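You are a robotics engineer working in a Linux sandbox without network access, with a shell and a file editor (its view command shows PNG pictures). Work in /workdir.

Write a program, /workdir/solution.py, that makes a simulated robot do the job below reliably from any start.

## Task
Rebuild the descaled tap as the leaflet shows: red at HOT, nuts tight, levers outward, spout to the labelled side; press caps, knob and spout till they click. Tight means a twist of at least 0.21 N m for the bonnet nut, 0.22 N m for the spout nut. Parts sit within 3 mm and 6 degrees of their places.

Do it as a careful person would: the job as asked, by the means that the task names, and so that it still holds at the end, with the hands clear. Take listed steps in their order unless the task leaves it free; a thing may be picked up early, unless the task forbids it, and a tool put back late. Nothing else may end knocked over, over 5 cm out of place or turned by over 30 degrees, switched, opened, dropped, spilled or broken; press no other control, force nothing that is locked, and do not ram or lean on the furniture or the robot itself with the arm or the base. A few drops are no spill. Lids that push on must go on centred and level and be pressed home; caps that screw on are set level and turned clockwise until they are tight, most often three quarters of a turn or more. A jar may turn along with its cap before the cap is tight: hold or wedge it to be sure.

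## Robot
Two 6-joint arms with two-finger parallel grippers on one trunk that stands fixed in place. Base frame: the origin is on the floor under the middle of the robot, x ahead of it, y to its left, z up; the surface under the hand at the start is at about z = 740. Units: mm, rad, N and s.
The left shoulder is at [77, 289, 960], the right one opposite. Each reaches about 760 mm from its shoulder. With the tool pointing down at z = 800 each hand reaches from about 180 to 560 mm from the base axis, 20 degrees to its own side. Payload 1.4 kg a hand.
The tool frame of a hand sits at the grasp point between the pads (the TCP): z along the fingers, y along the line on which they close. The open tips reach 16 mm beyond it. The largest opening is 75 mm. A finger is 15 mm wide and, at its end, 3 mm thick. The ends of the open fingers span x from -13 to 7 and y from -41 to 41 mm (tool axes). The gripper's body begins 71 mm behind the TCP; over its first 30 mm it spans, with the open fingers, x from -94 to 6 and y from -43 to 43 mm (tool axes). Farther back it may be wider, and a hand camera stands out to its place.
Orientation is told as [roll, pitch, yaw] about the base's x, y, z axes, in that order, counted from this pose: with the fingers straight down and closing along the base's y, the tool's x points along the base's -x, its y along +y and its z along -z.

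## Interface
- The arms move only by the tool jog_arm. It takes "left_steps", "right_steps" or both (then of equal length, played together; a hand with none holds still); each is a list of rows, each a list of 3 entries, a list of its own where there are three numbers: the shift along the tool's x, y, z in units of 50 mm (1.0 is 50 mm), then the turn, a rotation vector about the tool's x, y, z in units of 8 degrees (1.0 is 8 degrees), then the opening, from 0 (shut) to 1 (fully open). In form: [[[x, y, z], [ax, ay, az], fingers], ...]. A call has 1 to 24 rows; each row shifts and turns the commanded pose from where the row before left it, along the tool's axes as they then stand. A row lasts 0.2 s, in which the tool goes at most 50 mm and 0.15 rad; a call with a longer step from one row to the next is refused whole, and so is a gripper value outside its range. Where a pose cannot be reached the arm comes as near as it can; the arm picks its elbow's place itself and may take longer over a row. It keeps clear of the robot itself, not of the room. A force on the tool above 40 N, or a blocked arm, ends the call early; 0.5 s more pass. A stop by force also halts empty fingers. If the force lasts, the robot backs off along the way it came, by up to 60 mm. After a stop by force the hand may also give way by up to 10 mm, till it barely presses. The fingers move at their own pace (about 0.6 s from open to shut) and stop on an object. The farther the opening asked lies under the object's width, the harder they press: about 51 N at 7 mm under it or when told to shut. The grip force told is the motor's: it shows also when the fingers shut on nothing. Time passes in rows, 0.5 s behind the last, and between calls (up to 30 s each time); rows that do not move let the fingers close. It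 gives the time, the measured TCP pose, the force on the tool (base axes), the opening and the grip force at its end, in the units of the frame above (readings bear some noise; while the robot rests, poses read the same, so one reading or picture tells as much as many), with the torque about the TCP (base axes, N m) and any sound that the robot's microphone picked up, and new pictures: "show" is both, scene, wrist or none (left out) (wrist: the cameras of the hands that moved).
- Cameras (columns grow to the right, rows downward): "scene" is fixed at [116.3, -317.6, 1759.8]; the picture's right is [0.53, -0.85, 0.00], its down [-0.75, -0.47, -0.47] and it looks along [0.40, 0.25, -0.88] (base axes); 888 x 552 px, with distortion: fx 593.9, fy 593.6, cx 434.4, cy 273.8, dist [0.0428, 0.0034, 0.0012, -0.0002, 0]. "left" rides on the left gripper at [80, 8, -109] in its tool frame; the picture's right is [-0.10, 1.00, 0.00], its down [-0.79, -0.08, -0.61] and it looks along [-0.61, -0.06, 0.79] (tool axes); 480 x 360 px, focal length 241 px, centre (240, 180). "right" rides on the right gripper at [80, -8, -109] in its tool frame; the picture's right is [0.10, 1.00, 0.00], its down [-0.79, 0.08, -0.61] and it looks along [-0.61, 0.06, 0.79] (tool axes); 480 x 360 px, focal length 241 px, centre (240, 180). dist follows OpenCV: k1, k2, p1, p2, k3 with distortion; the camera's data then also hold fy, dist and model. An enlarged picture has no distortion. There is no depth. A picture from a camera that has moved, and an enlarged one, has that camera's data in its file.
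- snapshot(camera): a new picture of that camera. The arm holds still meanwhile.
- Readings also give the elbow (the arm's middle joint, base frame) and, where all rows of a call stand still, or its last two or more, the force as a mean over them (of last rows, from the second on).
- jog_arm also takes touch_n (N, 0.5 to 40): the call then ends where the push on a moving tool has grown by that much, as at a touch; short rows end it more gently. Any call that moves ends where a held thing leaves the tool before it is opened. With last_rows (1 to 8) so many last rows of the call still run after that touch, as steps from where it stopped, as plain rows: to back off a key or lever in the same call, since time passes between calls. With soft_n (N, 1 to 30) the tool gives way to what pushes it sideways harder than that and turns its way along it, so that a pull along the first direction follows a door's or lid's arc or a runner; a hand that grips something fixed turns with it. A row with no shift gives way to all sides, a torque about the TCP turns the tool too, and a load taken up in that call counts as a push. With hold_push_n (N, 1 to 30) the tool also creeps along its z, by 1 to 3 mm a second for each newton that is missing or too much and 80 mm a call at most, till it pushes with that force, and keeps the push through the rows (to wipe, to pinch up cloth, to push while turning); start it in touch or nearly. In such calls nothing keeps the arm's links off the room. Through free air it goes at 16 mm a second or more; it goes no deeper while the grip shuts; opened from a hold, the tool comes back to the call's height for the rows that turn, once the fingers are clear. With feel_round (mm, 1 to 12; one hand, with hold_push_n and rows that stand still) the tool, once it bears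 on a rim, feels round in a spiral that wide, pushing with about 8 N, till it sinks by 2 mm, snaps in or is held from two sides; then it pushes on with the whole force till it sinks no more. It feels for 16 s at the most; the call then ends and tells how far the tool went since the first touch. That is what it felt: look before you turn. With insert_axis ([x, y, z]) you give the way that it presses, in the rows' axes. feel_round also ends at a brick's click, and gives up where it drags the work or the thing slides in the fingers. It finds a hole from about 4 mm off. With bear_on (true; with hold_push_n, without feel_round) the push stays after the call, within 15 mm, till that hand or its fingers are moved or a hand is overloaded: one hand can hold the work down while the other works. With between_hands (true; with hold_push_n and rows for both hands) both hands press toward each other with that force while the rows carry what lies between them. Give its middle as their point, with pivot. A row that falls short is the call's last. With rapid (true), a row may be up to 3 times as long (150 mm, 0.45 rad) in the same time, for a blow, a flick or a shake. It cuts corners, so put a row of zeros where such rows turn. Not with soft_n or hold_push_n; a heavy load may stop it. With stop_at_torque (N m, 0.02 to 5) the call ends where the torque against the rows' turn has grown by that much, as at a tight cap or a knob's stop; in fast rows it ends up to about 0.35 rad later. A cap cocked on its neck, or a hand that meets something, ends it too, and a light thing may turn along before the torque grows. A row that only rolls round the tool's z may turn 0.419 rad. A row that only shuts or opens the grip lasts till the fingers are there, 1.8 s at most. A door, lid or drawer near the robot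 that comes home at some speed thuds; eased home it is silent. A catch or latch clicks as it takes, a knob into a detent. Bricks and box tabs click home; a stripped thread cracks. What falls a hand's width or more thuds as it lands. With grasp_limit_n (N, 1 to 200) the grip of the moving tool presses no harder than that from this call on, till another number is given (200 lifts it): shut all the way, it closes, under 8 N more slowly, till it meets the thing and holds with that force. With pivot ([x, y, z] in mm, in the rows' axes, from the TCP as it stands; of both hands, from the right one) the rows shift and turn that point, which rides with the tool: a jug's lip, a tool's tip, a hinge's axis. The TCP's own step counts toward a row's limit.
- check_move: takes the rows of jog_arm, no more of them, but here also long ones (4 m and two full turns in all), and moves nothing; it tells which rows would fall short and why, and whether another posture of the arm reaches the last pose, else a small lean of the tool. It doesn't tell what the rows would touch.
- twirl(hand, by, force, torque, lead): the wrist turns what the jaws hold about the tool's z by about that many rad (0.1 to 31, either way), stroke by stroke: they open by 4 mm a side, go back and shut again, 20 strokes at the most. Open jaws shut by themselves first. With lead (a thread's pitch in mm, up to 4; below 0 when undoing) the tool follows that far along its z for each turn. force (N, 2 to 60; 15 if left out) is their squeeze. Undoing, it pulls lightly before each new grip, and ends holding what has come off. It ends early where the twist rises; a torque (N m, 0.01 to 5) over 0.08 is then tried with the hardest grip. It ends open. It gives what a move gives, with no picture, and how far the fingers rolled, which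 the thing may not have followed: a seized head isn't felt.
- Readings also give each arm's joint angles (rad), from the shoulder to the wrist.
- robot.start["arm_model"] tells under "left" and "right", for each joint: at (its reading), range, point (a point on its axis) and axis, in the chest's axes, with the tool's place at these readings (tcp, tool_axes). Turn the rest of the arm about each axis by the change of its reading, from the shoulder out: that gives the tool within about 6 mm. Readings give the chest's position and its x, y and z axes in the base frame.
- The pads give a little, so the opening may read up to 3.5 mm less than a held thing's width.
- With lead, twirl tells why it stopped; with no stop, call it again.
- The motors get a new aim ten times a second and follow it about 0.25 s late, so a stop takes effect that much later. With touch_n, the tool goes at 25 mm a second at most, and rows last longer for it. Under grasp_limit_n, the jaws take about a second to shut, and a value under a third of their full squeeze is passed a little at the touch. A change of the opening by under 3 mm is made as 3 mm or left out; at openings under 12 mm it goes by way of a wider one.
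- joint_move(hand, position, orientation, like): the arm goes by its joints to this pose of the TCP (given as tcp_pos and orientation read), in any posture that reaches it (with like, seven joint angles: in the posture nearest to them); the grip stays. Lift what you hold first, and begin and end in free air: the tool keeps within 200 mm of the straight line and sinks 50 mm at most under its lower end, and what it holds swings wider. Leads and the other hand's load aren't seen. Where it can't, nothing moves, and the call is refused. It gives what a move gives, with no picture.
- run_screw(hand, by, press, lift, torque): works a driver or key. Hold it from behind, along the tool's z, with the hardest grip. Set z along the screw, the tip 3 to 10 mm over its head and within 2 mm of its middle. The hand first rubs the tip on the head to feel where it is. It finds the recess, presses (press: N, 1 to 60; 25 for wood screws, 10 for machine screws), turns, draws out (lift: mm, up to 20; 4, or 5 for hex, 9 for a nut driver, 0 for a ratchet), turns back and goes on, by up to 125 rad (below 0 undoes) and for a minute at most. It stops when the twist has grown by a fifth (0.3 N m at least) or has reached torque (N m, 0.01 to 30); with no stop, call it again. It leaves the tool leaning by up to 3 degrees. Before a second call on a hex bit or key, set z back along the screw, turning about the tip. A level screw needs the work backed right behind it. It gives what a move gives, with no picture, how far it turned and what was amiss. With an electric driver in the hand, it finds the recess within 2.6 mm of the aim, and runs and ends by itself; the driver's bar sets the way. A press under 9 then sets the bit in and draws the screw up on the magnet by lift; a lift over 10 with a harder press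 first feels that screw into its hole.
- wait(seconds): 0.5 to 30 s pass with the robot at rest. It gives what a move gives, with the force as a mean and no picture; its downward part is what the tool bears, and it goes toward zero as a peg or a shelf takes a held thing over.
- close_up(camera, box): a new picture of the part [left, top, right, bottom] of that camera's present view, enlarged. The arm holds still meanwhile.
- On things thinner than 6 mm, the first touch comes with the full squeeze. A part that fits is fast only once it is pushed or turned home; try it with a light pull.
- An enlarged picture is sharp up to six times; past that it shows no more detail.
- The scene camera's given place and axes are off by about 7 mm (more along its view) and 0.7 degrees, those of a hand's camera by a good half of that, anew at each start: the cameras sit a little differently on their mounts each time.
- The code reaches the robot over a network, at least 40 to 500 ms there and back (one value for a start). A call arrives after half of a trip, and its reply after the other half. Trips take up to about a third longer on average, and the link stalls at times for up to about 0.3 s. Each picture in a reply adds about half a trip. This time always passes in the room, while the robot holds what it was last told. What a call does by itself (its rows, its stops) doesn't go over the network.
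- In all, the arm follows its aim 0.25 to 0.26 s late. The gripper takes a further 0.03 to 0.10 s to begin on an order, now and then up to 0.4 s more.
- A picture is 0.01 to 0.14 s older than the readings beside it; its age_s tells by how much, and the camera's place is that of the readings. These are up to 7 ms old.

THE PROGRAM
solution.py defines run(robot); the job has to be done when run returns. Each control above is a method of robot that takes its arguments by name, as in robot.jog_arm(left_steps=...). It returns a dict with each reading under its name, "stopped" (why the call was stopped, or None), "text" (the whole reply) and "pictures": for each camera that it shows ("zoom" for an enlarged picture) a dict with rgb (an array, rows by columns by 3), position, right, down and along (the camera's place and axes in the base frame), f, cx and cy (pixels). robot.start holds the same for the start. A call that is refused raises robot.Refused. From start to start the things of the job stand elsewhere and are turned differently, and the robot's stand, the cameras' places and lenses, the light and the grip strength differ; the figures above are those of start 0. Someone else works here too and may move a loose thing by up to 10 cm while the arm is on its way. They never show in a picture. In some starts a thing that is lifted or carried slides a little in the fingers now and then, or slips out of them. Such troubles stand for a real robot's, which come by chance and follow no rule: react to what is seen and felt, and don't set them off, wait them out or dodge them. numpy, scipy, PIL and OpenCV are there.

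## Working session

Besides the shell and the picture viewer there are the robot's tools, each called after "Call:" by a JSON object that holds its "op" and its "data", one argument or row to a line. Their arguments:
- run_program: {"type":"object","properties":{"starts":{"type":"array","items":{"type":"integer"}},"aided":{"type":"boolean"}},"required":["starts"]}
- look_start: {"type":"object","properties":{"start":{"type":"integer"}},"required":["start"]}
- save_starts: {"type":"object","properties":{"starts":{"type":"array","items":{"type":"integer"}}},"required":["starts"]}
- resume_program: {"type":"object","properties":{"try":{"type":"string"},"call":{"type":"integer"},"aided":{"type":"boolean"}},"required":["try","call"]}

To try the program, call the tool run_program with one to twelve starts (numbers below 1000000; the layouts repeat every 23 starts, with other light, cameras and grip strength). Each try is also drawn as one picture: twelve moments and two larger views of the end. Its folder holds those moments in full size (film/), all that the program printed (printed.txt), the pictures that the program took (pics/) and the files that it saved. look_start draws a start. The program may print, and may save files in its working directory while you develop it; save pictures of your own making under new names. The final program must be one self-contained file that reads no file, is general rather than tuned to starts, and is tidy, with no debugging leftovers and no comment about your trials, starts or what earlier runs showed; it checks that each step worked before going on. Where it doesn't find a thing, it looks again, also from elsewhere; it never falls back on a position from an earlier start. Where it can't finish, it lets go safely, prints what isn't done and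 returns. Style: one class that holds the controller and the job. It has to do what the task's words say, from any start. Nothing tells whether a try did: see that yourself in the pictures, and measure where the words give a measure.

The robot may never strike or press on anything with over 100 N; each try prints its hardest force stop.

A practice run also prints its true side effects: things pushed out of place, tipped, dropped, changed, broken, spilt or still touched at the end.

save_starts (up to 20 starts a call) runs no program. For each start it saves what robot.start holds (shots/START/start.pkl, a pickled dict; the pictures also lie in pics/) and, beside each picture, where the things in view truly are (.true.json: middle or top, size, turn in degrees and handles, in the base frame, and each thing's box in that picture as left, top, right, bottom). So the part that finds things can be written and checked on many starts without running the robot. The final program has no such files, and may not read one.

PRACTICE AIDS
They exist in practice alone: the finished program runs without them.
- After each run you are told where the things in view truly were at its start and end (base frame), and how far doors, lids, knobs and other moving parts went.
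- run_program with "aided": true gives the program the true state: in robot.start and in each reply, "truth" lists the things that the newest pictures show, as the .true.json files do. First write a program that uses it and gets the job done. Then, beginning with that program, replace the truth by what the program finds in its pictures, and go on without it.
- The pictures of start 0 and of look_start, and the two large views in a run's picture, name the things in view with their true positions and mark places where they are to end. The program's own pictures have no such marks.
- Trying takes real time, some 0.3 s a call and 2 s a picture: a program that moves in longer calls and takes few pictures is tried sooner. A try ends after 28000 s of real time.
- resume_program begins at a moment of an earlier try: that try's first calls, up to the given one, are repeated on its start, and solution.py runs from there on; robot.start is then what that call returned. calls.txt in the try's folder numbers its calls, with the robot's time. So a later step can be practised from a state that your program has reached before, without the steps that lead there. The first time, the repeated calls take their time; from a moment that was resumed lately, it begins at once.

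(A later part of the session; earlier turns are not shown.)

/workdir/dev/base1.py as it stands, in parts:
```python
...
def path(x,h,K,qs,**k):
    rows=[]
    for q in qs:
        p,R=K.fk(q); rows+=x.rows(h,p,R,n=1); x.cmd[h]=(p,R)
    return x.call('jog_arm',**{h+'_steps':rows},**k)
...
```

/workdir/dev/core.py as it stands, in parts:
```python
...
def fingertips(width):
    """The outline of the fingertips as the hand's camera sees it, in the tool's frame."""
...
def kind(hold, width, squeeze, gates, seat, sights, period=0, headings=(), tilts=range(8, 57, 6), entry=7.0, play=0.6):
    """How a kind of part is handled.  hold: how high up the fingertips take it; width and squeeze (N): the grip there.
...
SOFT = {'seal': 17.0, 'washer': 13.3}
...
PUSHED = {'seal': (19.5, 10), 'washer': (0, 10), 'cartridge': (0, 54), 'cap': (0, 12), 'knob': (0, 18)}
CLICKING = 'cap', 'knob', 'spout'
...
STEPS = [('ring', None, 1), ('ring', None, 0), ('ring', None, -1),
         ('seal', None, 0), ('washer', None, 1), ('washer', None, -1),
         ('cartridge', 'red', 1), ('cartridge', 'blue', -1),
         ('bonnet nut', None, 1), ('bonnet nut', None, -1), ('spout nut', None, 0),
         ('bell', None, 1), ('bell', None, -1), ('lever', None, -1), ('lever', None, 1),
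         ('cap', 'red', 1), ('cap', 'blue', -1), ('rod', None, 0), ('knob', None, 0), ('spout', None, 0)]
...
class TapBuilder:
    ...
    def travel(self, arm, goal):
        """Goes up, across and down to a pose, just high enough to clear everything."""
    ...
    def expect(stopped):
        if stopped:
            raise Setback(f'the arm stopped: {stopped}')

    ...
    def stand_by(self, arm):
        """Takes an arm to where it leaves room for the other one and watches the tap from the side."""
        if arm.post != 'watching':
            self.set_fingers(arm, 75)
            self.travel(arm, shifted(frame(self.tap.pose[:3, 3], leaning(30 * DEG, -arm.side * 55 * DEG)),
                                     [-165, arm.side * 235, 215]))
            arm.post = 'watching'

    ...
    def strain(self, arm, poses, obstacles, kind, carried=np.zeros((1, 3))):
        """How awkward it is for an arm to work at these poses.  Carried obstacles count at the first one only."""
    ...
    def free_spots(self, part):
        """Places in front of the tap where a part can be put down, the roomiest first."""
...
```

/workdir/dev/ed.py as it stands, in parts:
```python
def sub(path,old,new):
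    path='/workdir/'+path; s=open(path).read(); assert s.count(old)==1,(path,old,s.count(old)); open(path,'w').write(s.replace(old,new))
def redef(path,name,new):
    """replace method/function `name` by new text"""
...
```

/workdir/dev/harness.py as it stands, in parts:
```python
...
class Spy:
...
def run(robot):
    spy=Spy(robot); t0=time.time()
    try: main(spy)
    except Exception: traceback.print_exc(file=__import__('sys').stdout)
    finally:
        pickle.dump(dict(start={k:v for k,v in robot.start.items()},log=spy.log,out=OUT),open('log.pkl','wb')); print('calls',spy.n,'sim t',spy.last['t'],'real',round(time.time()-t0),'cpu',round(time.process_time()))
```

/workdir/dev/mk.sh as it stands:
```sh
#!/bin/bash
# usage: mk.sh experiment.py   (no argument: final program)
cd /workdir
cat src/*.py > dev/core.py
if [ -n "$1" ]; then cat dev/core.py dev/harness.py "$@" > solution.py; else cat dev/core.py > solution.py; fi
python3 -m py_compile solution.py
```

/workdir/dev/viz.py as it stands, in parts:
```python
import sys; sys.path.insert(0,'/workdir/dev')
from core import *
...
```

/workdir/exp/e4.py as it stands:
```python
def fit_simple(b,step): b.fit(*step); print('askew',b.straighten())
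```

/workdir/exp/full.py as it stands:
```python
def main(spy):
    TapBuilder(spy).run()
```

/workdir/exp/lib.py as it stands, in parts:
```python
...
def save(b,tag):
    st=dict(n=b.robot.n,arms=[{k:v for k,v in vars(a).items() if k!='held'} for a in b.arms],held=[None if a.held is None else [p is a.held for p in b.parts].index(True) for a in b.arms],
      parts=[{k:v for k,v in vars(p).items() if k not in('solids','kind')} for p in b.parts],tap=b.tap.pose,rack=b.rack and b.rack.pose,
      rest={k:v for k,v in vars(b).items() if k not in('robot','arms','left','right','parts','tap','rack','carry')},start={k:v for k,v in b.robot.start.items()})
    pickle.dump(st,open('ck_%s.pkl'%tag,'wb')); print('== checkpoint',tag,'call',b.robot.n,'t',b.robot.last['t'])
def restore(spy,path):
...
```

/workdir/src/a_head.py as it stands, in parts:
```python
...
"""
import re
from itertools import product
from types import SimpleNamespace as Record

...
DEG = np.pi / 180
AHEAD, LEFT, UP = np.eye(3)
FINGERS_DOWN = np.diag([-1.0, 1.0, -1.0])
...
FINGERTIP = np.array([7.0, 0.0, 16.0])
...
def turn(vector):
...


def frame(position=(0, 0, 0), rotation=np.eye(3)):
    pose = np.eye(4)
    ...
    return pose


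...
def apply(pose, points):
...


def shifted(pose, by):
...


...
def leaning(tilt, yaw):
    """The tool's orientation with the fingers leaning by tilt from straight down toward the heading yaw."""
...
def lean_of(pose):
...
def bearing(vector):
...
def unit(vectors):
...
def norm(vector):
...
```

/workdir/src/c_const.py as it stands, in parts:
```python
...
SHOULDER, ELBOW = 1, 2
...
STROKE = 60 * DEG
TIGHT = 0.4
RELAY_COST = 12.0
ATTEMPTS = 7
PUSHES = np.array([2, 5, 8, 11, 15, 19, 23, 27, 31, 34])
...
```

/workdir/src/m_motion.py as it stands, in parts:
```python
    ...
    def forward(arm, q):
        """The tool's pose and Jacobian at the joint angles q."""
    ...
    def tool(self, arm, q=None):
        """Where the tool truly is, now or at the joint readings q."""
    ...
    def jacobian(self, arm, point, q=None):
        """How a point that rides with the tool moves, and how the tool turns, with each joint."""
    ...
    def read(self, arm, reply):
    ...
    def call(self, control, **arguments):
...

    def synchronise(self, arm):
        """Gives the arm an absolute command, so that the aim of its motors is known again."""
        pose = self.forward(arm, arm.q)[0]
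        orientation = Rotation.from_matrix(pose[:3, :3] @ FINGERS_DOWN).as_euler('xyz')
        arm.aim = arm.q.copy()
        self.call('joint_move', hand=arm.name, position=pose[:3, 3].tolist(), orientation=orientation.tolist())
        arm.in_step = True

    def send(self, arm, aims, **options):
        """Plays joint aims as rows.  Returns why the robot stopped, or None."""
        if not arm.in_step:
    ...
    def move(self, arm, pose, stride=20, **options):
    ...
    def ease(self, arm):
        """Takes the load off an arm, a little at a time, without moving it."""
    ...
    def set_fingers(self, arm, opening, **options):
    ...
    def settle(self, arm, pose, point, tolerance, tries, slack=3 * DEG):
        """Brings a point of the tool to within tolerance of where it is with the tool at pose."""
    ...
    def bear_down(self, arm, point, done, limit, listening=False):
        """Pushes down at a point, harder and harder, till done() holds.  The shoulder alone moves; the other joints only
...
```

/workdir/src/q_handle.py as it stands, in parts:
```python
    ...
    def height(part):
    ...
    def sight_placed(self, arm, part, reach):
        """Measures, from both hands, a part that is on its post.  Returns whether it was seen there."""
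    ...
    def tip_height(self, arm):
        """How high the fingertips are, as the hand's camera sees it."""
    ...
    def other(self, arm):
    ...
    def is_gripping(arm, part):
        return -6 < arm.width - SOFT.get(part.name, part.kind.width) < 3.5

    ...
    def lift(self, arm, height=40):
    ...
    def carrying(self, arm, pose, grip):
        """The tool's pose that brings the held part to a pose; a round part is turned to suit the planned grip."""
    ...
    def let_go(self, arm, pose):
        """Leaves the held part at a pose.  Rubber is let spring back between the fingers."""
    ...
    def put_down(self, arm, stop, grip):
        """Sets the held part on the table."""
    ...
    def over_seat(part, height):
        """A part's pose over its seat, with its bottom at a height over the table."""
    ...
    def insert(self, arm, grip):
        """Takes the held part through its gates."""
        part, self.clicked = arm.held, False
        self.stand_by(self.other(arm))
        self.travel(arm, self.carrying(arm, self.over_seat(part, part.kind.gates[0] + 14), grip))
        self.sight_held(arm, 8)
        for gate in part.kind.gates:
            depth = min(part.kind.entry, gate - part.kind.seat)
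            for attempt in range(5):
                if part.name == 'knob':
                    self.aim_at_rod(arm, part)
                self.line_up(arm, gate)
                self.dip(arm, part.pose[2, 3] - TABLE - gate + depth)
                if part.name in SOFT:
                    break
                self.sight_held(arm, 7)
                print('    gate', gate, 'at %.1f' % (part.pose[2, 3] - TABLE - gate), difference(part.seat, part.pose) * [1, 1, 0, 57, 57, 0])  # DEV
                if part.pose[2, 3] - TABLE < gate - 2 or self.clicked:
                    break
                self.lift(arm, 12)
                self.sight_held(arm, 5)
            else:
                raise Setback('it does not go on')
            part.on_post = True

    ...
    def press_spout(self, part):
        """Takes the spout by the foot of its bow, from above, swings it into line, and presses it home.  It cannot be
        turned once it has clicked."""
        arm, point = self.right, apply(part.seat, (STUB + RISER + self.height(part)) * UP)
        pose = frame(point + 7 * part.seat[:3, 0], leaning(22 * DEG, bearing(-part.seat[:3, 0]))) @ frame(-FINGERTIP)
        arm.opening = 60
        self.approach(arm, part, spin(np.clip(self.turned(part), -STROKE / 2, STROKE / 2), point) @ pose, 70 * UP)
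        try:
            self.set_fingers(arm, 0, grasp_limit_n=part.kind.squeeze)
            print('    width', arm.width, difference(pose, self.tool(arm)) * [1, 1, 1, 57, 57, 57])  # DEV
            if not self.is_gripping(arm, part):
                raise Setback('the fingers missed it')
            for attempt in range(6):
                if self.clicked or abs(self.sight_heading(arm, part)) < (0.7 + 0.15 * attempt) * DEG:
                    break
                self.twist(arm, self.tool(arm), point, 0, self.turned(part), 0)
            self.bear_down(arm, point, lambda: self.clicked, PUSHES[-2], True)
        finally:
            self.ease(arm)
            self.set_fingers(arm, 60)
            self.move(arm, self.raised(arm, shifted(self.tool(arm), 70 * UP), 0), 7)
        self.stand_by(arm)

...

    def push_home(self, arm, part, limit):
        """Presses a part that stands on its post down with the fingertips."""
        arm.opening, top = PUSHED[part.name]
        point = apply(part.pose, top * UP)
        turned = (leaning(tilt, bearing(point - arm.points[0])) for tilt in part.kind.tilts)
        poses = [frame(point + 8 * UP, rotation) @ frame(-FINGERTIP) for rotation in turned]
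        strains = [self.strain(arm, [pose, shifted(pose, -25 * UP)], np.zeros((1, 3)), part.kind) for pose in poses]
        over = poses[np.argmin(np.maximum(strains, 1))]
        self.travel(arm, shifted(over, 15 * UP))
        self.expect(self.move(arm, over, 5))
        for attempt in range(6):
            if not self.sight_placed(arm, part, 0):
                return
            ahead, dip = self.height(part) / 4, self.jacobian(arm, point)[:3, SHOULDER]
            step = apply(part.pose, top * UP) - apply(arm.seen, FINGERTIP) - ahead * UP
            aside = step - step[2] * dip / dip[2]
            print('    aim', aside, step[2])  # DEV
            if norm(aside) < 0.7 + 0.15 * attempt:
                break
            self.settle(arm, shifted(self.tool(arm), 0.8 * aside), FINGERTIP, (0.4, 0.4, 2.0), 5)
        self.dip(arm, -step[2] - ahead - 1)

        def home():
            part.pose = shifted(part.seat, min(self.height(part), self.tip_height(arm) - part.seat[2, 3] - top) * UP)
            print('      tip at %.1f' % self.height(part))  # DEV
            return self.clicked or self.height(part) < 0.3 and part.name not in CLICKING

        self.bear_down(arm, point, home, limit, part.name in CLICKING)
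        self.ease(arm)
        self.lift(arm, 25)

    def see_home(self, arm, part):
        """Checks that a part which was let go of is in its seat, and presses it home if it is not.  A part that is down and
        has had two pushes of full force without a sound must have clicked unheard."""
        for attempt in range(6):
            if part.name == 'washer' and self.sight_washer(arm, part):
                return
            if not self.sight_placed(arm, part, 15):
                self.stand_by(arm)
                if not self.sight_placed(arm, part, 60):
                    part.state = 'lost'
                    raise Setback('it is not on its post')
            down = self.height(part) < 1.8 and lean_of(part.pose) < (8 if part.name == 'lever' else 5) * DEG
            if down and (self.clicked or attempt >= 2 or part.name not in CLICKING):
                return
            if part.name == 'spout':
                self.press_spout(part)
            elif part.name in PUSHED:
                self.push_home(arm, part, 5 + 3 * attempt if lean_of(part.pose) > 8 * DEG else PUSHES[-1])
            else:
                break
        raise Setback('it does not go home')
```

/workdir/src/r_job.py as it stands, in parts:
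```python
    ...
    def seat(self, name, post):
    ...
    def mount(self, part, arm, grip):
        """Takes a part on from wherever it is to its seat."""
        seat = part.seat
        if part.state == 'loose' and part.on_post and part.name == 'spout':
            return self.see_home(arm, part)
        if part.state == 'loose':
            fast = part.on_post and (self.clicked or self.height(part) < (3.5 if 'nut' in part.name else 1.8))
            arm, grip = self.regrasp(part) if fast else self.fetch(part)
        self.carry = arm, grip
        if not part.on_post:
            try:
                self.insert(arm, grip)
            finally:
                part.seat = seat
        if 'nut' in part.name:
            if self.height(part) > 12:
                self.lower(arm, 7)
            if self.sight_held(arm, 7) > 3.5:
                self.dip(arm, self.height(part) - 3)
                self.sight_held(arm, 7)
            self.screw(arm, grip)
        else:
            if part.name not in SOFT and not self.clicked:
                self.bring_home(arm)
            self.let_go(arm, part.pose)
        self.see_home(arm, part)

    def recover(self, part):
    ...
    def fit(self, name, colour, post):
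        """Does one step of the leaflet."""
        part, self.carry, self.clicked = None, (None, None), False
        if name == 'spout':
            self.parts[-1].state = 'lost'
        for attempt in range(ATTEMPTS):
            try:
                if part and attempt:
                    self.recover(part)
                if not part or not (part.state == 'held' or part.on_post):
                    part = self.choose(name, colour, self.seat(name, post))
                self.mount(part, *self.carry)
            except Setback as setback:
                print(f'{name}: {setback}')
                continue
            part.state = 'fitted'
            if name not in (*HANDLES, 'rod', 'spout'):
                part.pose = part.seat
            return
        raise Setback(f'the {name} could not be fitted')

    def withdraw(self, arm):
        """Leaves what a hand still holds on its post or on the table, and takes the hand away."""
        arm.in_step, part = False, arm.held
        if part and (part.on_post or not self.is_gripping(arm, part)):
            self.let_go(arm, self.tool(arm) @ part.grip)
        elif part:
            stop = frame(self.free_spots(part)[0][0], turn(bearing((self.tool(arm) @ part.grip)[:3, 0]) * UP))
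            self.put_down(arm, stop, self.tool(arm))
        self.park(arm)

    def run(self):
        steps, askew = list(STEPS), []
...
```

View /workdir/m1.png

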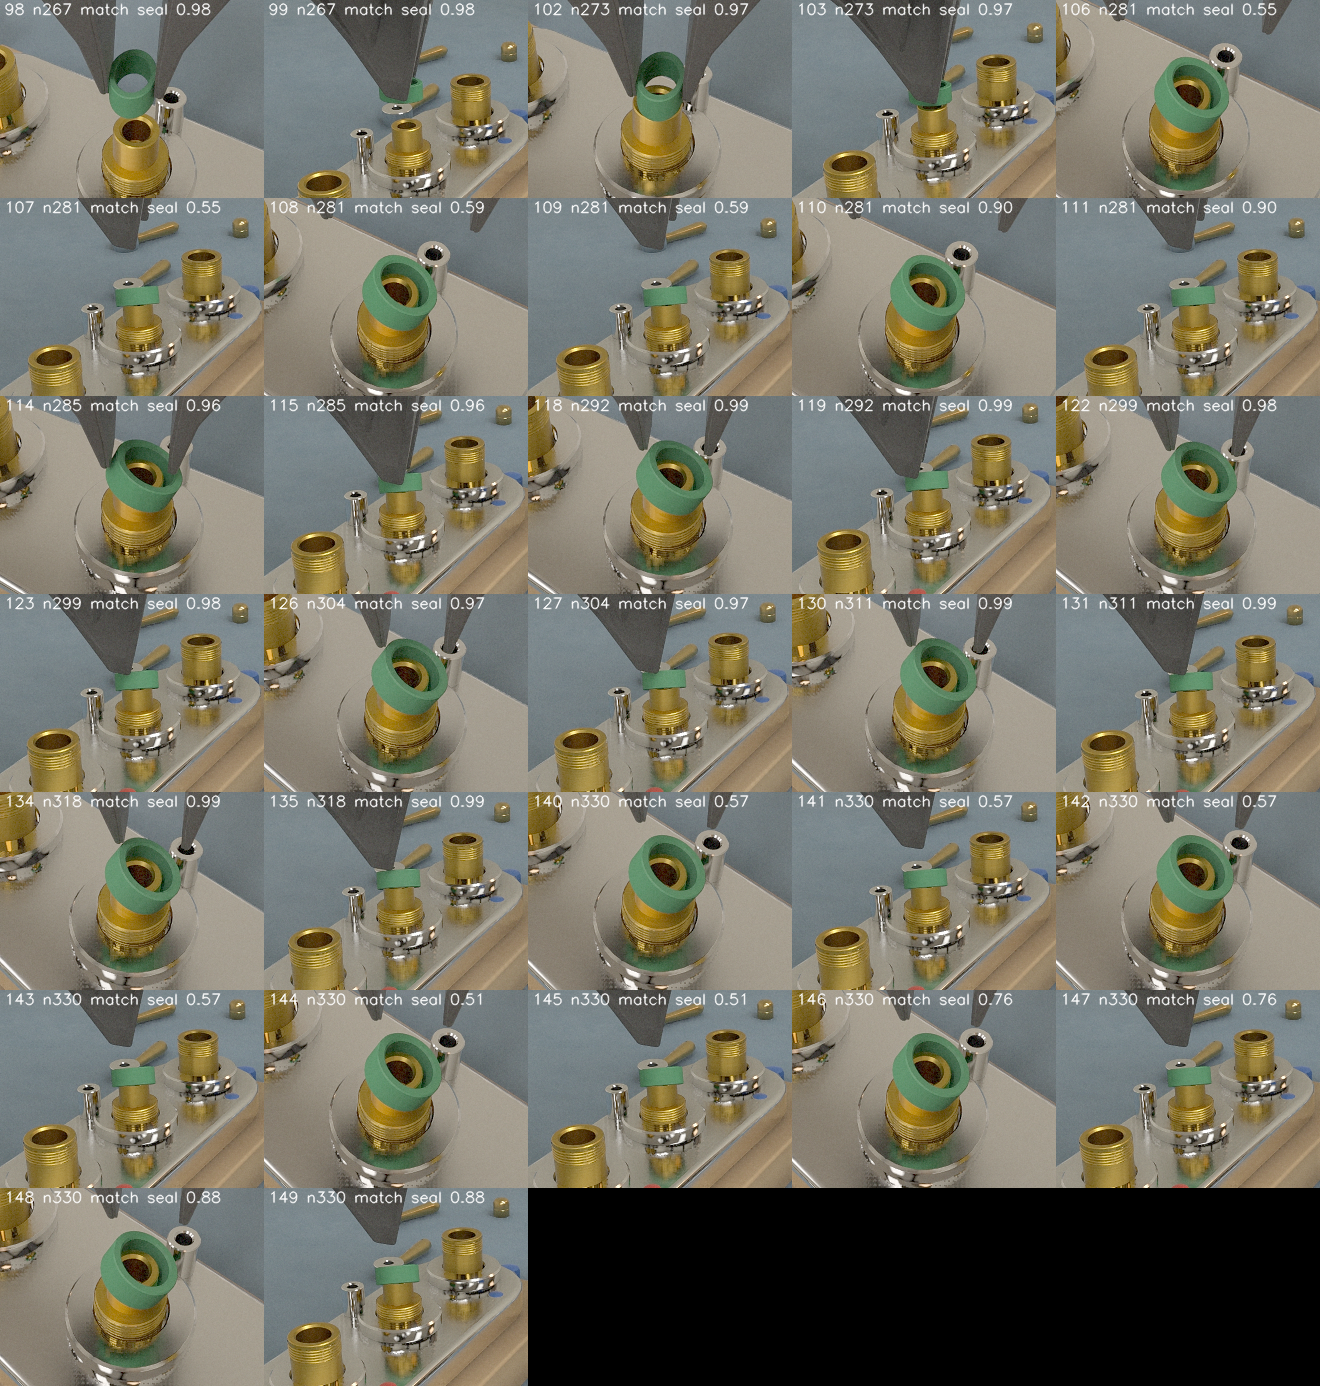

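```bash
cd /workdir && cat > /tmp/e.py <<'E'
import sys; sys.path.insert(0,'/workdir/dev')
from ed import *
f='src/q_handle.py'
sub(f,"""        self.stand_by(self.other(arm))
        self.travel(arm, self.carrying(arm, self.over_seat(part, part.kind.gates[0] + 14), grip))
""","""        self.travel(arm, self.carrying(arm, self.over_seat(part, part.kind.gates[0] + 14), grip))
        self.stand_by(self.other(arm))
""")
sub(f,"return -6 < arm.width - SOFT.get(part.name, part.kind.width) < 3.5","return SOFT.get(part.name, part.kind.width) - 6 < arm.width < part.kind.width + 3.5")
redef(f,'push_home','''    def push_home(self, arm, part, limit):
        """Presses a part that stands on its post down with the fingertips.  A seal that sits askew would wedge, so it is
        only pressed on its high side, till it is level."""
        (opening, top), low_side = PUSHED[part.name], unit(part.pose[:3, 2] * [1, 1, 0])
        askew = part.name == 'seal' and lean_of(part.pose) > ASKEW

        def spot():
            return apply(part.pose, top * UP + askew * 11 * unit(part.pose[2, :3] * [1, 1, 0]))

        def home():
            if askew:
                return not self.sight_placed(arm, part, 0) or part.pose[:3, 2] @ low_side < 3 * DEG
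            part.pose = shifted(part.seat, min(self.height(part), self.tip_height(arm) - part.seat[2, 3] - top) * UP)
            print('      tip at %.1f' % self.height(part))  # DEV
            return self.clicked or self.height(part) < 0.3 and part.name not in CLICKING

        arm.opening, point = 0 if askew else opening, spot()
        turned = (leaning(tilt, bearing(point - arm.points[0])) for tilt in part.kind.tilts)
        poses = [frame(point + 10 * UP, rotation) @ frame(-FINGERTIP) for rotation in turned]
        strains = [self.strain(arm, [pose, shifted(pose, -25 * UP)], np.zeros((1, 3)), part.kind) for pose in poses]
        over = poses[np.argmin(np.maximum(strains, 1))]
        self.travel(arm, shifted(over, 15 * UP))
        self.expect(self.move(arm, over, 5))
        for attempt in range(7):
            if not self.sight_placed(arm, part, 0):
                return
            ahead, dip = 0 if askew else self.height(part) / 4, self.jacobian(arm, point)[:3, SHOULDER]
            step = spot() - apply(arm.seen, FINGERTIP) - ahead * UP
            aside = step - step[2] * dip / dip[2]
            print('    aim', aside, step[2])  # DEV
            if norm(aside) < 0.7 + 0.15 * attempt or attempt == 6:
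                break
            self.settle(arm, shifted(self.tool(arm), 0.8 * aside), FINGERTIP, (0.4, 0.4, 2.0), 5)
        self.dip(arm, -step[2] - ahead - 1)
        self.bear_down(arm, point, home, limit, part.name in CLICKING)
        self.ease(arm)
        self.lift(arm, 25)
''')
sub(f,"""        for attempt in range(6):
            if part.name == 'washer' and""","""        for attempt in range(8):
            if part.name == 'washer' and""")
sub(f,"5 + 3 * attempt if lean_of(part.pose) > 8 * DEG else PUSHES[-1]","8 + 3 * attempt if lean_of(part.pose) > ASKEW else PUSHES[-1]")
sub('src/c_const.py',"TIGHT = 0.4\n","TIGHT = 0.4\nASKEW = 7 * DEG\n")
f='src/m_motion.py'
redef(f,'synchronise','''    def synchronise(self, arm):
        """Gives the arm an absolute command, so that the aim of its motors is known again.  Where the robot will not
        take one, the aim is taken to be where the arm is."""
        pose = self.forward(arm, arm.q)[0]
        orientation = Rotation.from_matrix(pose[:3, :3] @ FINGERS_DOWN).as_euler('xyz')
        arm.aim = arm.q.copy()
        with suppress(Setback):
            self.call('joint_move', hand=arm.name, position=pose[:3, 3].tolist(), orientation=orientation.tolist())
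            arm.in_step = True
''')
sub('src/a_head.py',"import re\n","import re\nfrom contextlib import suppress\n")
f='src/r_job.py'
sub(f,"""            stop = frame(self.free_spots(part)[0][0], turn(bearing((self.tool(arm) @ part.grip)[:3, 0]) * UP))
            self.put_down(arm, stop, self.tool(arm))
""","""            stop = frame(self.free_spots(part)[0][0], turn(bearing((self.tool(arm) @ part.grip)[:3, 0]) * UP))
            self.put_down(arm, stop, self.tool(arm))
        elif arm.post is None:
            self.set_fingers(arm, min(arm.width + 16, 75))
""")
sub(f,"                print(f'{name}: {setback}')\n                continue","                print(f'{name}: {setback}')\n                save(self, 'f%d' % self.robot.n)  # DEV\n                continue")
sub(f,"""            self.let_go(arm, part.pose)
        self.see_home(arm, part)""","""            self.let_go(arm, part.pose)
        save(self, 'h%d' % self.robot.n)  # DEV
        self.see_home(arm, part)""")
s=open('dev/harness.py').read()
s=s.replace("""    spy=Spy(robot); t0=time.time()
    try: main(spy)
    except Exception: traceback.print_exc(file=__import__('sys').stdout)
    finally:
""","""    import sys,re as _re
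    spy=Spy(robot); t0=time.time(); so=sys.stdout; sys.stdout=open('trace.txt','w',buffering=1)
    try: main(spy)
    except Exception: traceback.print_exc(file=sys.stdout)
    finally:
        sys.stdout.close(); sys.stdout=so; last=None; out=[]
        for l in open('trace.txt'):
            if l[0] not in ' #=' or l.startswith('  File'):
                l=l.strip()[:90]
                if l!=last: out.append(l)
                last=l
        print(' | '.join(out)[-600:])
""")
open('dev/harness.py','w').write(s)
E
python3 /tmp/e.py && cat > exp/m.py <<'E'
def main(spy):
    b=restore(spy,'/workdir/runs/048_start3/ck_2.pkl'); spy.n=277
    part=[p for p in b.parts if p.name=='seal'][0]; part.seat=b.seat('seal',0); part.pose=shifted(part.seat,13*UP); part.on_post=True
    for a in b.arms: a.in_step=False
    b.right.post=None; b.right.opening=41
    b.see_home(b.right,part); part.state='fitted'; part.pose=part.seat; save(b,'3')
    for i in (4,5): fit_simple(b,STEPS[i]); save(b,str(i))
E
dev/mk.sh exp/lib.py exp/e4.py exp/m.py; python3 - <<'E'
import pickle
L=pickle.load(open('/workdir/runs/048_start3/log.pkl','rb'))
print([(e['n'],e['name'],e['reply'].get('right_width')) for e in L['log'][270:284]])
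E
sed -n 274,284p runs/048_start3/calls.txt
```

```text
[(271, 'jog_arm', 15.5), (272, 'close_up', None), (273, 'close_up', None), (274, 'jog_arm', 15.5), (275, 'jog_arm', 20.1), (276, 'jog_arm', 23.1), (277, 'jog_arm', 26.2), (278, 'jog_arm', 41.1), (279, 'jog_arm', 41.1), (280, 'close_up', None), (281, 'close_up', None), (282, 'jog_arm', 19.2), (283, 'jog_arm', 19.2), (284, 'close_up', None)]
274 619.8 s jog_arm
275 621.2 s jog_arm
276 622.9 s jog_arm
277 624.2 s jog_arm
278 625.6 s jog_arm
279 627.9 s jog_arm
280 628.2 s close_up
281 628.6 s close_up
282 631.4 s jog_arm
283 633.1 s jog_arm
284 633.2 s close_up
```

Call:
{"op": "resume_program", "data": {
  "try": "048_start3",
  "call": 279
}}

```text
start 3: the program ran to its end; ended at 895 s after 184 calls; force stops 0; side effects: none; picture: runs/049_start3/film.png
truly, at the start (base frame, mm): trim ring middle [398.0, -146.0, 744.0], turned -117.0 degrees; trim ring middle [378.0, -332.0, 744.0], turned -69.0 degrees; trim ring middle [364.0, -454.0, 744.0], turned -86.0 degrees; seat washer middle [378.0, 158.0, 745.0], turned -77.0 degrees; red cartridge middle [585.0, 220.0, 791.0], turned -90.0 degrees; valve bell middle [458.0, -272.0, 761.0], turned -86.0 degrees; tap lever middle [630.0, -273.0, 746.0], turned -88.0 degrees; seat washer middle [404.0, 97.0, 745.0], turned -121.0 degrees; blue cartridge middle [585.0, 275.0, 791.0], turned -90.0 degrees; valve bell middle [463.0, -377.0, 761.0], turned -128.0 degrees; tap lever middle [688.0, -367.0, 746.0], turned -109.0 degrees; spout seal middle [360.0, -12.0, 745.0], turned -68.0 degrees; lift rod middle [585.0, 165.0, 785.0], turned -90.0 degrees; bonnet nut middle [465.0, 180.0, 747.0], turned -93.0 degrees; red index cap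 middle [402.0, -262.0, 746.0], turned -74.0 degrees; bonnet nut middle [385.0, 242.0, 747.0], turned -121.0 degrees
truly, at the end (base frame, mm): trim ring middle [521.0, -25.0, 794.0], turned -86.0 degrees; trim ring middle [519.0, -176.0, 794.0], turned -49.0 degrees; trim ring middle [520.0, -101.0, 794.0], turned -65.0 degrees; seat washer middle [520.0, -25.0, 801.0], turned -92.0 degrees; red cartridge middle [585.0, 220.0, 791.0], turned -90.0 degrees; valve bell middle [458.0, -272.0, 761.0], turned -86.0 degrees; tap lever middle [630.0, -273.0, 746.0], turned -88.0 degrees; seat washer middle [520.0, -177.0, 801.0], turned 174.0 degrees; blue cartridge middle [585.0, 275.0, 791.0], turned -90.0 degrees; valve bell middle [463.0, -377.0, 761.0], turned -128.0 degrees; tap lever middle [688.0, -367.0, 746.0], turned -109.0 degrees; spout seal middle [520.0, -100.0, 811.0], turned -82.0 degrees; lift rod middle [585.0, 165.0, 785.0], turned -90.0 degrees; bonnet nut middle [465.0, 180.0, 747.0], turned -93.0 degrees; red index cap middle [402.0, -262.0, 746.0], turned -74.0 degrees; bonnet nut middle [385.0, 242.0, 747.0], turned -121.0 degrees
askew []
calls 461 sim t 894.5 real 176 cpu 21
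```

```bash
cd /workdir && cut -c1-130 runs/049_start3/trace.txt | grep -v "dip lead" | head -110
```

```text
    placed [-0.7   0.12 10.83 19.07 13.75  1.16] [0.62 0.62 0.55 0.93]
    placed [-0.39  0.14 10.49 19.73 13.94  1.21] [0.98]
    aim [2.05 3.76 0.  ] -7.252129559478931
    placed [-0.62  0.3  10.5  19.97 13.98  1.23] [0.96]
    aim [-0.09 -1.09  0.  ] -5.401823803973684
    placed [-0.46  0.23 10.49 19.84 13.82  1.25] [0.98]
    aim [ 0.13 -0.17  0.  ] -5.882418639583648
    bear 2 [-6.  -1.9  2.9]
    placed [-0.56  0.32 10.38 19.82 13.51  1.3 ] [0.99]
    bear 5 [-3.  -0.7  7.2]
    placed [-0.6   0.4  10.38 19.53 13.19  1.32] [0.97]
    bear 8 [-2.3 -0.9  8.3]
    placed [-0.51  0.5  10.13 18.69 11.83  1.47] [0.95]
    placed [-0.49  0.55  9.95 17.6  11.52  1.4 ] [0.95]
    placed [-0.53  0.51 10.02 17.68 11.4   1.43] [0.94]
    aim [1.06 2.77 0.  ] -9.278536196725213
    placed [-0.58  0.53  9.99 17.79 11.59  1.41] [0.95]
    aim [0.02 0.36 0.  ] -9.183863847394264
    bear 2 [-0.5 -0.9  3.4]
    placed [-0.57  0.61  9.91 17.45 11.59  1.38] [0.94]
    bear 5 [-2.9 -0.9  6. ]
    placed [-0.61  0.63  9.81 17.08 11.34  1.38] [0.99]
    bear 8 [-3.9 -1.5  7.1]
    placed [-0.03  0.1   6.65  0.67 -6.33  0.03] [0.68 0.98]
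    placed [ 0.03  0.03  6.67  0.28 -6.86  0.06] [0.98]
    placed [-0.    0.07  6.61  0.49 -6.54  0.04] [0.98]
    aim [ 3.58 -2.04  0.  ] -5.8356250738320625
    placed [ 0.11 -0.01  6.58  0.4  -6.67  0.05] [0.99]
    aim [-3.08 -1.17  0.  ] -12.010813707676789
    placed [ 0.06 -0.02  6.53  0.43 -6.54  0.05] [0.98]
    aim [-0.75 -0.06  0.  ] -7.566282099826424
    bear 2 [1.7 1.  4. ]
      tip at 6.5
    bear 5 [1.1 0.5 7.1]
      tip at 6.5
    bear 8 [0.3 0.  9.1]
      tip at 6.5
    bear 11 [ 1.1  0.6 13.6]
      tip at 6.5
    bear 15 [ 1.4  0.9 14.6]
      tip at 0.6
    bear 19 [-0.2  0.2 20.5]
      tip at 0.1
    placed [-0.13  0.19 -0.16  0.39 -0.16  0.  ] [0.93]
== checkpoint 3 call 372 t 731.3
## washer right  tilt 26 yaw 54 30 call 372
    take 1 [393.08 154.62 745.11] [-9.19 -5.47 33.91 -0.61  0.53  0.03]
    take 0.35 [394.11 154.58 745.41] [-0.33  2.67 18.89  0.34 -0.1  -0.09]
    take 0.07 [393.74 154.54 745.3 ] [-1.68  0.6   2.66 -0.07 -0.06  0.  ]
    settled [ 0.71  0.49 -0.34  0.17 -0.66 -0.48]
    width 13.9 5.9
    held cam [ 1.19 -0.72 -3.05] grip change [-0.54 -0.37  1.77  0.11 -0.7   0.  ] [0.88]
    line_up 80 h 11.4 [-1.43  4.91 -7.41  0.37  0.68  0.1 ]
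    held cam [-1.6   0.28 -2.64] grip change [ 1.57  1.21 -1.18 -0.5  -1.41  0.  ] [0.9]
    line_up 80 h 3.9 [ 1.38 -1.95 -0.   -0.6   0.09 -0.01]
    held cam [-1.52  0.63 -2.44] grip change [ 0.02 -0.12  0.04 -0.42 -0.36  0.  ] [0.81]
    line_up 80 h 4.1 [ 0.29 -0.29 -0.    0.21  0.66  0.18]
== checkpoint h414 call 414 t 810.1
    washer 1.8245492920510462 1.6094379124341003 0.19671029424605413 [-110.92  -69.19  205.61]
askew []
== checkpoint 4 call 416 t 813.6
## washer right  tilt 20 yaw 77 14 call 416
    take 1 [418.24  93.72 743.94] [-1.01 -7.87 38.36  0.24 -0.36 -1.18]
    take 0.35 [417.14  94.74 744.2 ] [ 2.52 -1.77 11.59  0.16  0.1  -0.14]
    take 0.07 [417.05  94.54 744.28] [ 2.74 -1.31  4.61  0.1  -0.14 -0.35]
    settled [ 0.97 -1.1   0.01  0.58  1.23 -0.02]
    width 13.9 4.1
    held cam [ 0.45  1.08 -0.19] grip change [ 0.2   0.25  0.76  0.71 -0.76 -0.  ] [0.8]
    line_up 80 h 13.4 [ 4.33 -2.07 -9.41 -0.75 -0.08 -0.55]
    held cam [ 0.4  0.8 -2. ] grip change [-0.33 -0.08  0.29  0.46 -0.08 -0.  ] [0.93]
    line_up 80 h 3.5 [ 0.53  0.6  -0.   -0.27  0.3  -0.44]
    held cam [ 0.87 -0.92 -2.16] grip change [-0.01 -0.02  0.04  0.07 -0.04 -0.  ] [0.86]
    line_up 80 h 3.9 [-0.24  1.57 -0.    0.01  0.75 -0.26]
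    held cam [ 0.94 -1.16 -1.7 ] grip change [ 0.21  0.13 -0.22  0.19  0.08 -0.  ] [0.86]
    line_up 80 h 4.5 [ 0.16  0.5  -0.   -0.36  0.2  -0.23]
== checkpoint h459 call 459 t 891.4
    washer 1.87770189902878 1.6094379124341003 0.44183275227903884 [-114.77  -40.16  201.99]
askew []
== checkpoint 5 call 461 t 894.5
```

```bash
cd /workdir && dev/mk.sh exp/lib.py exp/full.py
```

```text
(no output)
```

Call:
{"op": "run_program", "data": {
  "starts": [0,1,2,5,6,7]
}}

```text
start 0: the program ran to its end; ended at 6588 s after 2700 calls; force stops 0; side effects: none; picture: runs/050_start0/film.png
truly, at the start (base frame, mm): trim ring middle [369.0, -192.0, 744.0], turned -80.0 degrees; trim ring middle [371.0, -320.0, 744.0], turned -101.0 degrees; trim ring middle [384.0, -412.0, 744.0], turned -81.0 degrees; seat washer middle [444.0, 128.0, 745.0], turned -129.0 degrees; red cartridge middle [585.0, 220.0, 791.0], turned -90.0 degrees; valve bell middle [466.0, -293.0, 761.0], turned -101.0 degrees; tap lever middle [586.0, -317.0, 746.0], turned -84.0 degrees; seat washer middle [404.0, 152.0, 745.0], turned -96.0 degrees; blue cartridge middle [585.0, 275.0, 791.0], turned -90.0 degrees; valve bell middle [478.0, -440.0, 761.0], turned -72.0 degrees; tap lever middle [613.0, -439.0, 746.0], turned -103.0 degrees; spout seal middle [362.0, 84.0, 745.0], turned -57.0 degrees; lift rod middle [585.0, 165.0, 785.0], turned -90.0 degrees; bonnet nut middle [483.0, 173.0, 747.0], turned -93.0 degrees; red index cap middle [537.0, -397.0, 746.0], turned -108.0 degrees; bonnet nut middle [518.0, 233.0, 747.0], turned -111.0 degrees
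truly, at the end (base frame, mm): trim ring middle [519.0, -24.0, 794.0], turned -39.0 degrees; trim ring middle [519.0, -176.0, 794.0], turned -82.0 degrees; trim ring middle [519.0, -100.0, 794.0], turned -69.0 degrees; seat washer middle [521.0, -176.0, 801.0], turned -145.0 degrees; valve bell middle [520.0, -23.0, 819.0], turned -111.0 degrees; tap lever middle [586.0, -317.0, 746.0], turned -84.0 degrees; blue cartridge middle [520.0, -176.0, 833.0], turned -134.0 degrees; valve bell middle [522.0, -23.0, 853.0], turned -44.0 degrees; tap lever middle [613.0, -439.0, 746.0], turned -103.0 degrees; red index cap middle [537.0, -397.0, 746.0], turned -108.0 degrees; bonnet nut middle [520.0, -176.0, 821.0], turned -104.0 degrees; blue index cap middle [517.0, -349.0, 746.0], turned -104.0 degrees; spout nut middle [520.0, -100.0, 818.0], turned -20.0 degrees; swan neck spout middle [535.0, 110.0, 832.0], turned -90.0 degrees; rod knob middle [456.0, -364.0, 749.0], turned -93.0 degrees
washer: it is not where it was | bell: it does not line up | bell: it is not where it was | bell: it does not go on | bell: it is not where it was | bell: it cannot be found | Stopped: the bell could not be fitted. | Not done: fit a bell, fit a bell, fit a lever, fit a lever, fit the red cap, fit the blue 
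calls 2700 sim t 6587.5 real 4889 cpu 382

start 1: the program ran to its end; ended at 6160 s after 2786 calls; force stops 0; side effects: none; picture: runs/050_start1/film.png
truly, at the start (base frame, mm): trim ring middle [373.0, -230.0, 744.0], turned -107.0 degrees; trim ring middle [363.0, -357.0, 744.0], turned -91.0 degrees; trim ring middle [411.0, -479.0, 744.0], turned -71.0 degrees; seat washer middle [353.0, 28.0, 745.0], turned -93.0 degrees; red cartridge middle [585.0, 220.0, 791.0], turned -90.0 degrees; valve bell middle [587.0, -268.0, 761.0], turned -83.0 degrees; tap lever middle [673.0, -278.0, 746.0], turned -60.0 degrees; seat washer middle [402.0, 138.0, 745.0], turned -100.0 degrees; blue cartridge middle [585.0, 275.0, 791.0], turned -90.0 degrees; valve bell middle [464.0, -372.0, 761.0], turned -80.0 degrees; tap lever middle [622.0, -400.0, 746.0], turned -102.0 degrees; spout seal middle [397.0, 54.0, 745.0], turned -74.0 degrees; lift rod middle [585.0, 165.0, 785.0], turned -90.0 degrees; bonnet nut middle [476.0, 181.0, 747.0], turned -130.0 degrees; red index cap middle [537.0, -374.0, 746.0], turned -54.0 degrees; bonnet nut middle [461.0, 275.0, 747.0], turned -109.0 degrees
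truly, at the end (base frame, mm): trim ring middle [520.0, -24.0, 794.0], turned -89.0 degrees; trim ring middle [519.0, -176.0, 794.0], turned -59.0 degrees; trim ring middle [520.0, -100.0, 794.0], turned -52.0 degrees; red cartridge middle [520.0, -24.0, 833.0], turned -115.0 degrees; valve bell middle [587.0, -268.0, 761.0], turned -83.0 degrees; tap lever middle [673.0, -278.0, 746.0], turned -60.0 degrees; blue cartridge middle [520.0, -176.0, 833.0], turned 178.0 degrees; valve bell middle [463.0, -372.0, 761.0], turned -81.0 degrees; tap lever middle [622.0, -400.0, 746.0], turned -102.0 degrees; spout seal middle [520.0, -100.0, 811.0], turned -90.0 degrees; lift rod middle [585.0, 165.0, 785.0], turned -90.0 degrees; bonnet nut middle [520.0, -24.0, 821.0], turned -88.0 degrees; red index cap middle [526.0, -327.0, 746.0], turned -20.0 degrees; bonnet nut middle [520.0, -176.0, 821.0], turned -104.0 degrees; blue index cap middle [507.0, -304.0, 746.0], turned -104.0 degrees; spout nut middle [495.0, -403.0, 757.0], turned 150.0 degrees
ring: it is not where it was | bonnet nut: it is not where it was | spout nut: the arm stopped: stopped in row 7 (right hand): the held thing left the tool; t | spout nut: it cannot be found | Stopped: the spout nut could not be fitted. | Not done: fit a spout nut, fit a bell, fit a bell, fit a lever, fit a lever, fit the red c
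calls 2786 sim t 6160.0 real 3618 cpu 388

start 2: the program ran to its end; ended at 1100 s after 669 calls; force stops 1, the hardest at 54 N; side effects: tap nut cold is still touched; picture: runs/050_start2/film.png
truly, at the start (base frame, mm): trim ring middle [372.0, -281.0, 744.0], turned -95.0 degrees; trim ring middle [384.0, -354.0, 744.0], turned -68.0 degrees; trim ring middle [389.0, -428.0, 744.0], turned -91.0 degrees; seat washer middle [360.0, 155.0, 745.0], turned -118.0 degrees; red cartridge middle [585.0, 220.0, 791.0], turned -90.0 degrees; valve bell middle [467.0, -313.0, 761.0], turned -100.0 degrees; tap lever middle [640.0, -301.0, 746.0], turned -110.0 degrees; seat washer middle [365.0, 201.0, 745.0], turned -69.0 degrees; blue cartridge middle [585.0, 275.0, 791.0], turned -90.0 degrees; valve bell middle [474.0, -417.0, 761.0], turned -106.0 degrees; tap lever middle [586.0, -469.0, 746.0], turned -95.0 degrees; spout seal middle [362.0, -52.0, 745.0], turned -80.0 degrees; lift rod middle [585.0, 165.0, 785.0], turned -90.0 degrees; bonnet nut middle [474.0, 178.0, 747.0], turned -80.0 degrees; red index cap middle [582.0, -399.0, 746.0], turned -109.0 degrees; bonnet nut middle [459.0, 291.0, 747.0], turned -118.0 degrees
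truly, at the end (base frame, mm): trim ring middle [520.0, -24.0, 794.0], turned -69.0 degrees; trim ring middle [520.0, -100.0, 794.0], turned -63.0 degrees; trim ring middle [519.0, -176.0, 794.0], turned -55.0 degrees; red cartridge middle [520.0, -24.0, 834.0], turned -118.0 degrees; valve bell middle [467.0, -313.0, 761.0], turned -100.0 degrees; tap lever middle [640.0, -301.0, 746.0], turned -110.0 degrees; blue cartridge middle [521.0, -177.0, 834.0], turned -134.0 degrees; valve bell middle [474.0, -417.0, 761.0], turned -106.0 degrees; tap lever middle [586.0, -469.0, 746.0], turned -95.0 degrees; spout seal middle [520.0, -100.0, 811.0], turned -95.0 degrees; bonnet nut middle [474.0, 178.0, 747.0], turned -80.0 degrees; red index cap middle [582.0, -399.0, 746.0], turned -109.0 degrees; bonnet nut middle [424.0, 246.0, 774.0], turned 35.0 degrees; blue index cap middle [533.0, -345.0, 746.0], turned -70.0 degrees; spout nut middle [432.0, -494.0, 760.0], turned -71.0 degrees; swan neck spout middle [535.0, 110.0, 832.0], turned -90.0 degrees
seal: the arm stopped: stopped in row 5 (right hand): the force on the tool passed its lim | bonnet nut: it is not where it was | bonnet nut: the arm stopped: stopped in row 9 (left hand): the held thing left the tool; t | bonnet nut: a pose is out of reach | Traceback (most recent call last): | File "solution.py", line 2036, in run | File "solution.py", line 2079, in main | File "solution.py", line 2000, in run | File "solution.py", line 1972, in fit | File "solution.py", line 1927, in mount | File "solution.py", line 1593, in insert | AttributeError: 'NoneType' object has no attribute 'held'
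calls 669 sim t 1100.1 real 822 cpu 150

start 5: the program ran to its end; ended at 3539 s after 1792 calls; force stops 0; side effects: none; picture: runs/050_start5/film.png
truly, at the start (base frame, mm): trim ring middle [374.0, -210.0, 744.0], turned -93.0 degrees; trim ring middle [388.0, -364.0, 744.0], turned -84.0 degrees; trim ring middle [405.0, -453.0, 744.0], turned -75.0 degrees; seat washer middle [420.0, 91.0, 745.0], turned -67.0 degrees; red cartridge middle [585.0, 220.0, 791.0], turned -90.0 degrees; valve bell middle [471.0, -296.0, 761.0], turned -105.0 degrees; tap lever middle [610.0, -320.0, 746.0], turned -115.0 degrees; seat washer middle [389.0, 213.0, 745.0], turned -73.0 degrees; blue cartridge middle [585.0, 275.0, 791.0], turned -90.0 degrees; valve bell middle [483.0, -419.0, 761.0], turned -103.0 degrees; tap lever middle [596.0, -455.0, 746.0], turned -119.0 degrees; spout seal middle [356.0, 32.0, 745.0], turned -78.0 degrees; lift rod middle [585.0, 165.0, 785.0], turned -90.0 degrees; bonnet nut middle [502.0, 175.0, 747.0], turned -80.0 degrees; red index cap middle [599.0, -241.0, 746.0], turned -62.0 degrees; bonnet nut middle [387.0, 261.0, 747.0], turned -94.0 degrees
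truly, at the end (base frame, mm): trim ring middle [521.0, -24.0, 794.0], turned -56.0 degrees; trim ring middle [519.0, -100.0, 794.0], turned -50.0 degrees; trim ring middle [519.0, -176.0, 794.0], turned -36.0 degrees; seat washer middle [519.0, -24.0, 801.0], turned -96.0 degrees; valve bell middle [520.0, -24.0, 819.0], turned -74.0 degrees; tap lever middle [520.0, -202.0, 846.0], turned -89.0 degrees; valve bell middle [519.0, -176.0, 819.0], turned -73.0 degrees; tap lever middle [519.0, 2.0, 846.0], turned 91.0 degrees; lift rod middle [553.0, -101.0, 835.0], turned -100.0 degrees; red index cap middle [520.0, -24.0, 860.0], turned -99.0 degrees; blue index cap middle [520.0, -176.0, 860.0], turned -52.0 degrees; spout nut middle [520.0, -100.0, 818.0], turned -37.0 degrees; swan neck spout middle [473.0, -101.0, 894.0], turned -89.0 degrees; rod knob middle [553.0, -101.0, 882.0], turned -37.0 degrees
lever: the fingers missed it | The tap is rebuilt.
calls 1792 sim t 3538.7 real 2962 cpu 320

start 6: the program ran to its end; ended at 2472 s after 1248 calls; force stops 0; side effects: none; picture: runs/050_start6/film.png
truly, at the start (base frame, mm): trim ring middle [383.0, -271.0, 744.0], turned -58.0 degrees; trim ring middle [367.0, -350.0, 744.0], turned -99.0 degrees; trim ring middle [372.0, -433.0, 744.0], turned -73.0 degrees; seat washer middle [382.0, 63.0, 745.0], turned -99.0 degrees; red cartridge middle [585.0, 220.0, 791.0], turned -90.0 degrees; valve bell middle [480.0, -318.0, 761.0], turned -86.0 degrees; tap lever middle [604.0, -273.0, 746.0], turned -53.0 degrees; seat washer middle [375.0, 212.0, 745.0], turned -101.0 degrees; blue cartridge middle [585.0, 275.0, 791.0], turned -90.0 degrees; valve bell middle [455.0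, -396.0, 761.0], turned -85.0 degrees; tap lever middle [684.0, -421.0, 746.0], turned -102.0 degrees; spout seal middle [419.0, 105.0, 745.0], turned -100.0 degrees; lift rod middle [585.0, 165.0, 785.0], turned -90.0 degrees; bonnet nut middle [464.0, 183.0, 747.0], turned -113.0 degrees; red index cap middle [525.0, -403.0, 746.0], turned -74.0 degrees; bonnet nut middle [437.0, 284.0, 747.0], turned -92.0 degrees
truly, at the end (base frame, mm): trim ring middle [520.0, -176.0, 794.0], turned -47.0 degrees; trim ring middle [520.0, -25.0, 794.0], turned -60.0 degrees; trim ring middle [520.0, -100.0, 794.0], turned -47.0 degrees; seat washer middle [521.0, -24.0, 801.0], turned -112.0 degrees; red cartridge middle [520.0, -24.0, 833.0], turned -117.0 degrees; valve bell middle [520.0, -176.0, 819.0], turned -69.0 degrees; tap lever middle [520.0, -202.0, 845.0], turned -90.0 degrees; blue cartridge middle [520.0, -176.0, 833.0], turned -133.0 degrees; valve bell middle [519.0, -23.0, 819.0], turned -43.0 degrees; tap lever middle [684.0, -421.0, 746.0], turned -102.0 degrees; spout seal middle [520.0, -100.0, 811.0], turned -91.0 degrees; red index cap middle [525.0, -403.0, 746.0], turned -74.0 degrees; blue index cap middle [539.0, -281.0, 746.0], turned -75.0 degrees; spout nut middle [520.0, -100.0, 818.0], turned -47.0 degrees; swan neck spout middle [535.0, 110.0, 832.0], turned -90.0 degrees; rod knob middle [577.0, -356.0, 749.0], turned -77.0 degrees
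lever: no grip reaches it | Stopped: the lever could not be fitted. | Not done: fit a lever, fit the red cap, fit the blue cap, fit a rod, fit a knob, fit a spo
calls 1248 sim t 2471.5 real 2077 cpu 252

start 7: the program ran to its end; ended at 3132 s after 1693 calls; force stops 0; side effects: none; picture: runs/050_start7/film.png
truly, at the start (base frame, mm): trim ring middle [372.0, -146.0, 744.0], turned -100.0 degrees; trim ring middle [377.0, -278.0, 744.0], turned -93.0 degrees; trim ring middle [364.0, -396.0, 744.0], turned -83.0 degrees; seat washer middle [368.0, 144.0, 745.0], turned -63.0 degrees; red cartridge middle [585.0, 220.0, 791.0], turned -90.0 degrees; valve bell middle [463.0, -280.0, 761.0], turned -93.0 degrees; tap lever middle [581.0, -304.0, 746.0], turned -96.0 degrees; seat washer middle [424.0, 119.0, 745.0], turned -66.0 degrees; blue cartridge middle [585.0, 275.0, 791.0], turned -90.0 degrees; valve bell middle [470.0, -414.0, 761.0], turned -92.0 degrees; tap lever middle [634.0, -413.0, 746.0], turned -90.0 degrees; spout seal middle [406.0, 22.0, 745.0], turned -77.0 degrees; lift rod middle [585.0, 165.0, 785.0], turned -90.0 degrees; bonnet nut middle [513.0, 203.0, 747.0], turned -105.0 degrees; red index cap middle [520.0, -352.0, 746.0], turned -78.0 degrees; bonnet nut middle [455.0, 233.0, 747.0], turned -81.0 degrees
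truly, at the end (base frame, mm): trim ring middle [520.0, -24.0, 794.0], turned -81.0 degrees; trim ring middle [520.0, -100.0, 794.0], turned -102.0 degrees; trim ring middle [519.0, -176.0, 794.0], turned -49.0 degrees; valve bell middle [520.0, -176.0, 819.0], turned -81.0 degrees; tap lever middle [521.0, -203.0, 846.0], turned -90.0 degrees; valve bell middle [519.0, -24.0, 819.0], turned -45.0 degrees; tap lever middle [520.0, 2.0, 846.0], turned 89.0 degrees; spout seal middle [520.0, -100.0, 811.0], turned -99.0 degrees; lift rod middle [553.0, -100.0, 835.0], turned -86.0 degrees; red index cap middle [520.0, -24.0, 860.0], turned -41.0 degrees; blue index cap middle [520.0, -176.0, 860.0], turned -107.0 degrees; spout nut middle [520.0, -100.0, 818.0], turned -51.0 degrees; swan neck spout middle [473.0, -101.0, 894.0], turned -89.0 degrees; rod knob middle [553.0, -100.0, 882.0], turned -29.0 degrees
The tap is rebuilt.
calls 1693 sim t 3131.6 real 2570 cpu 291
```

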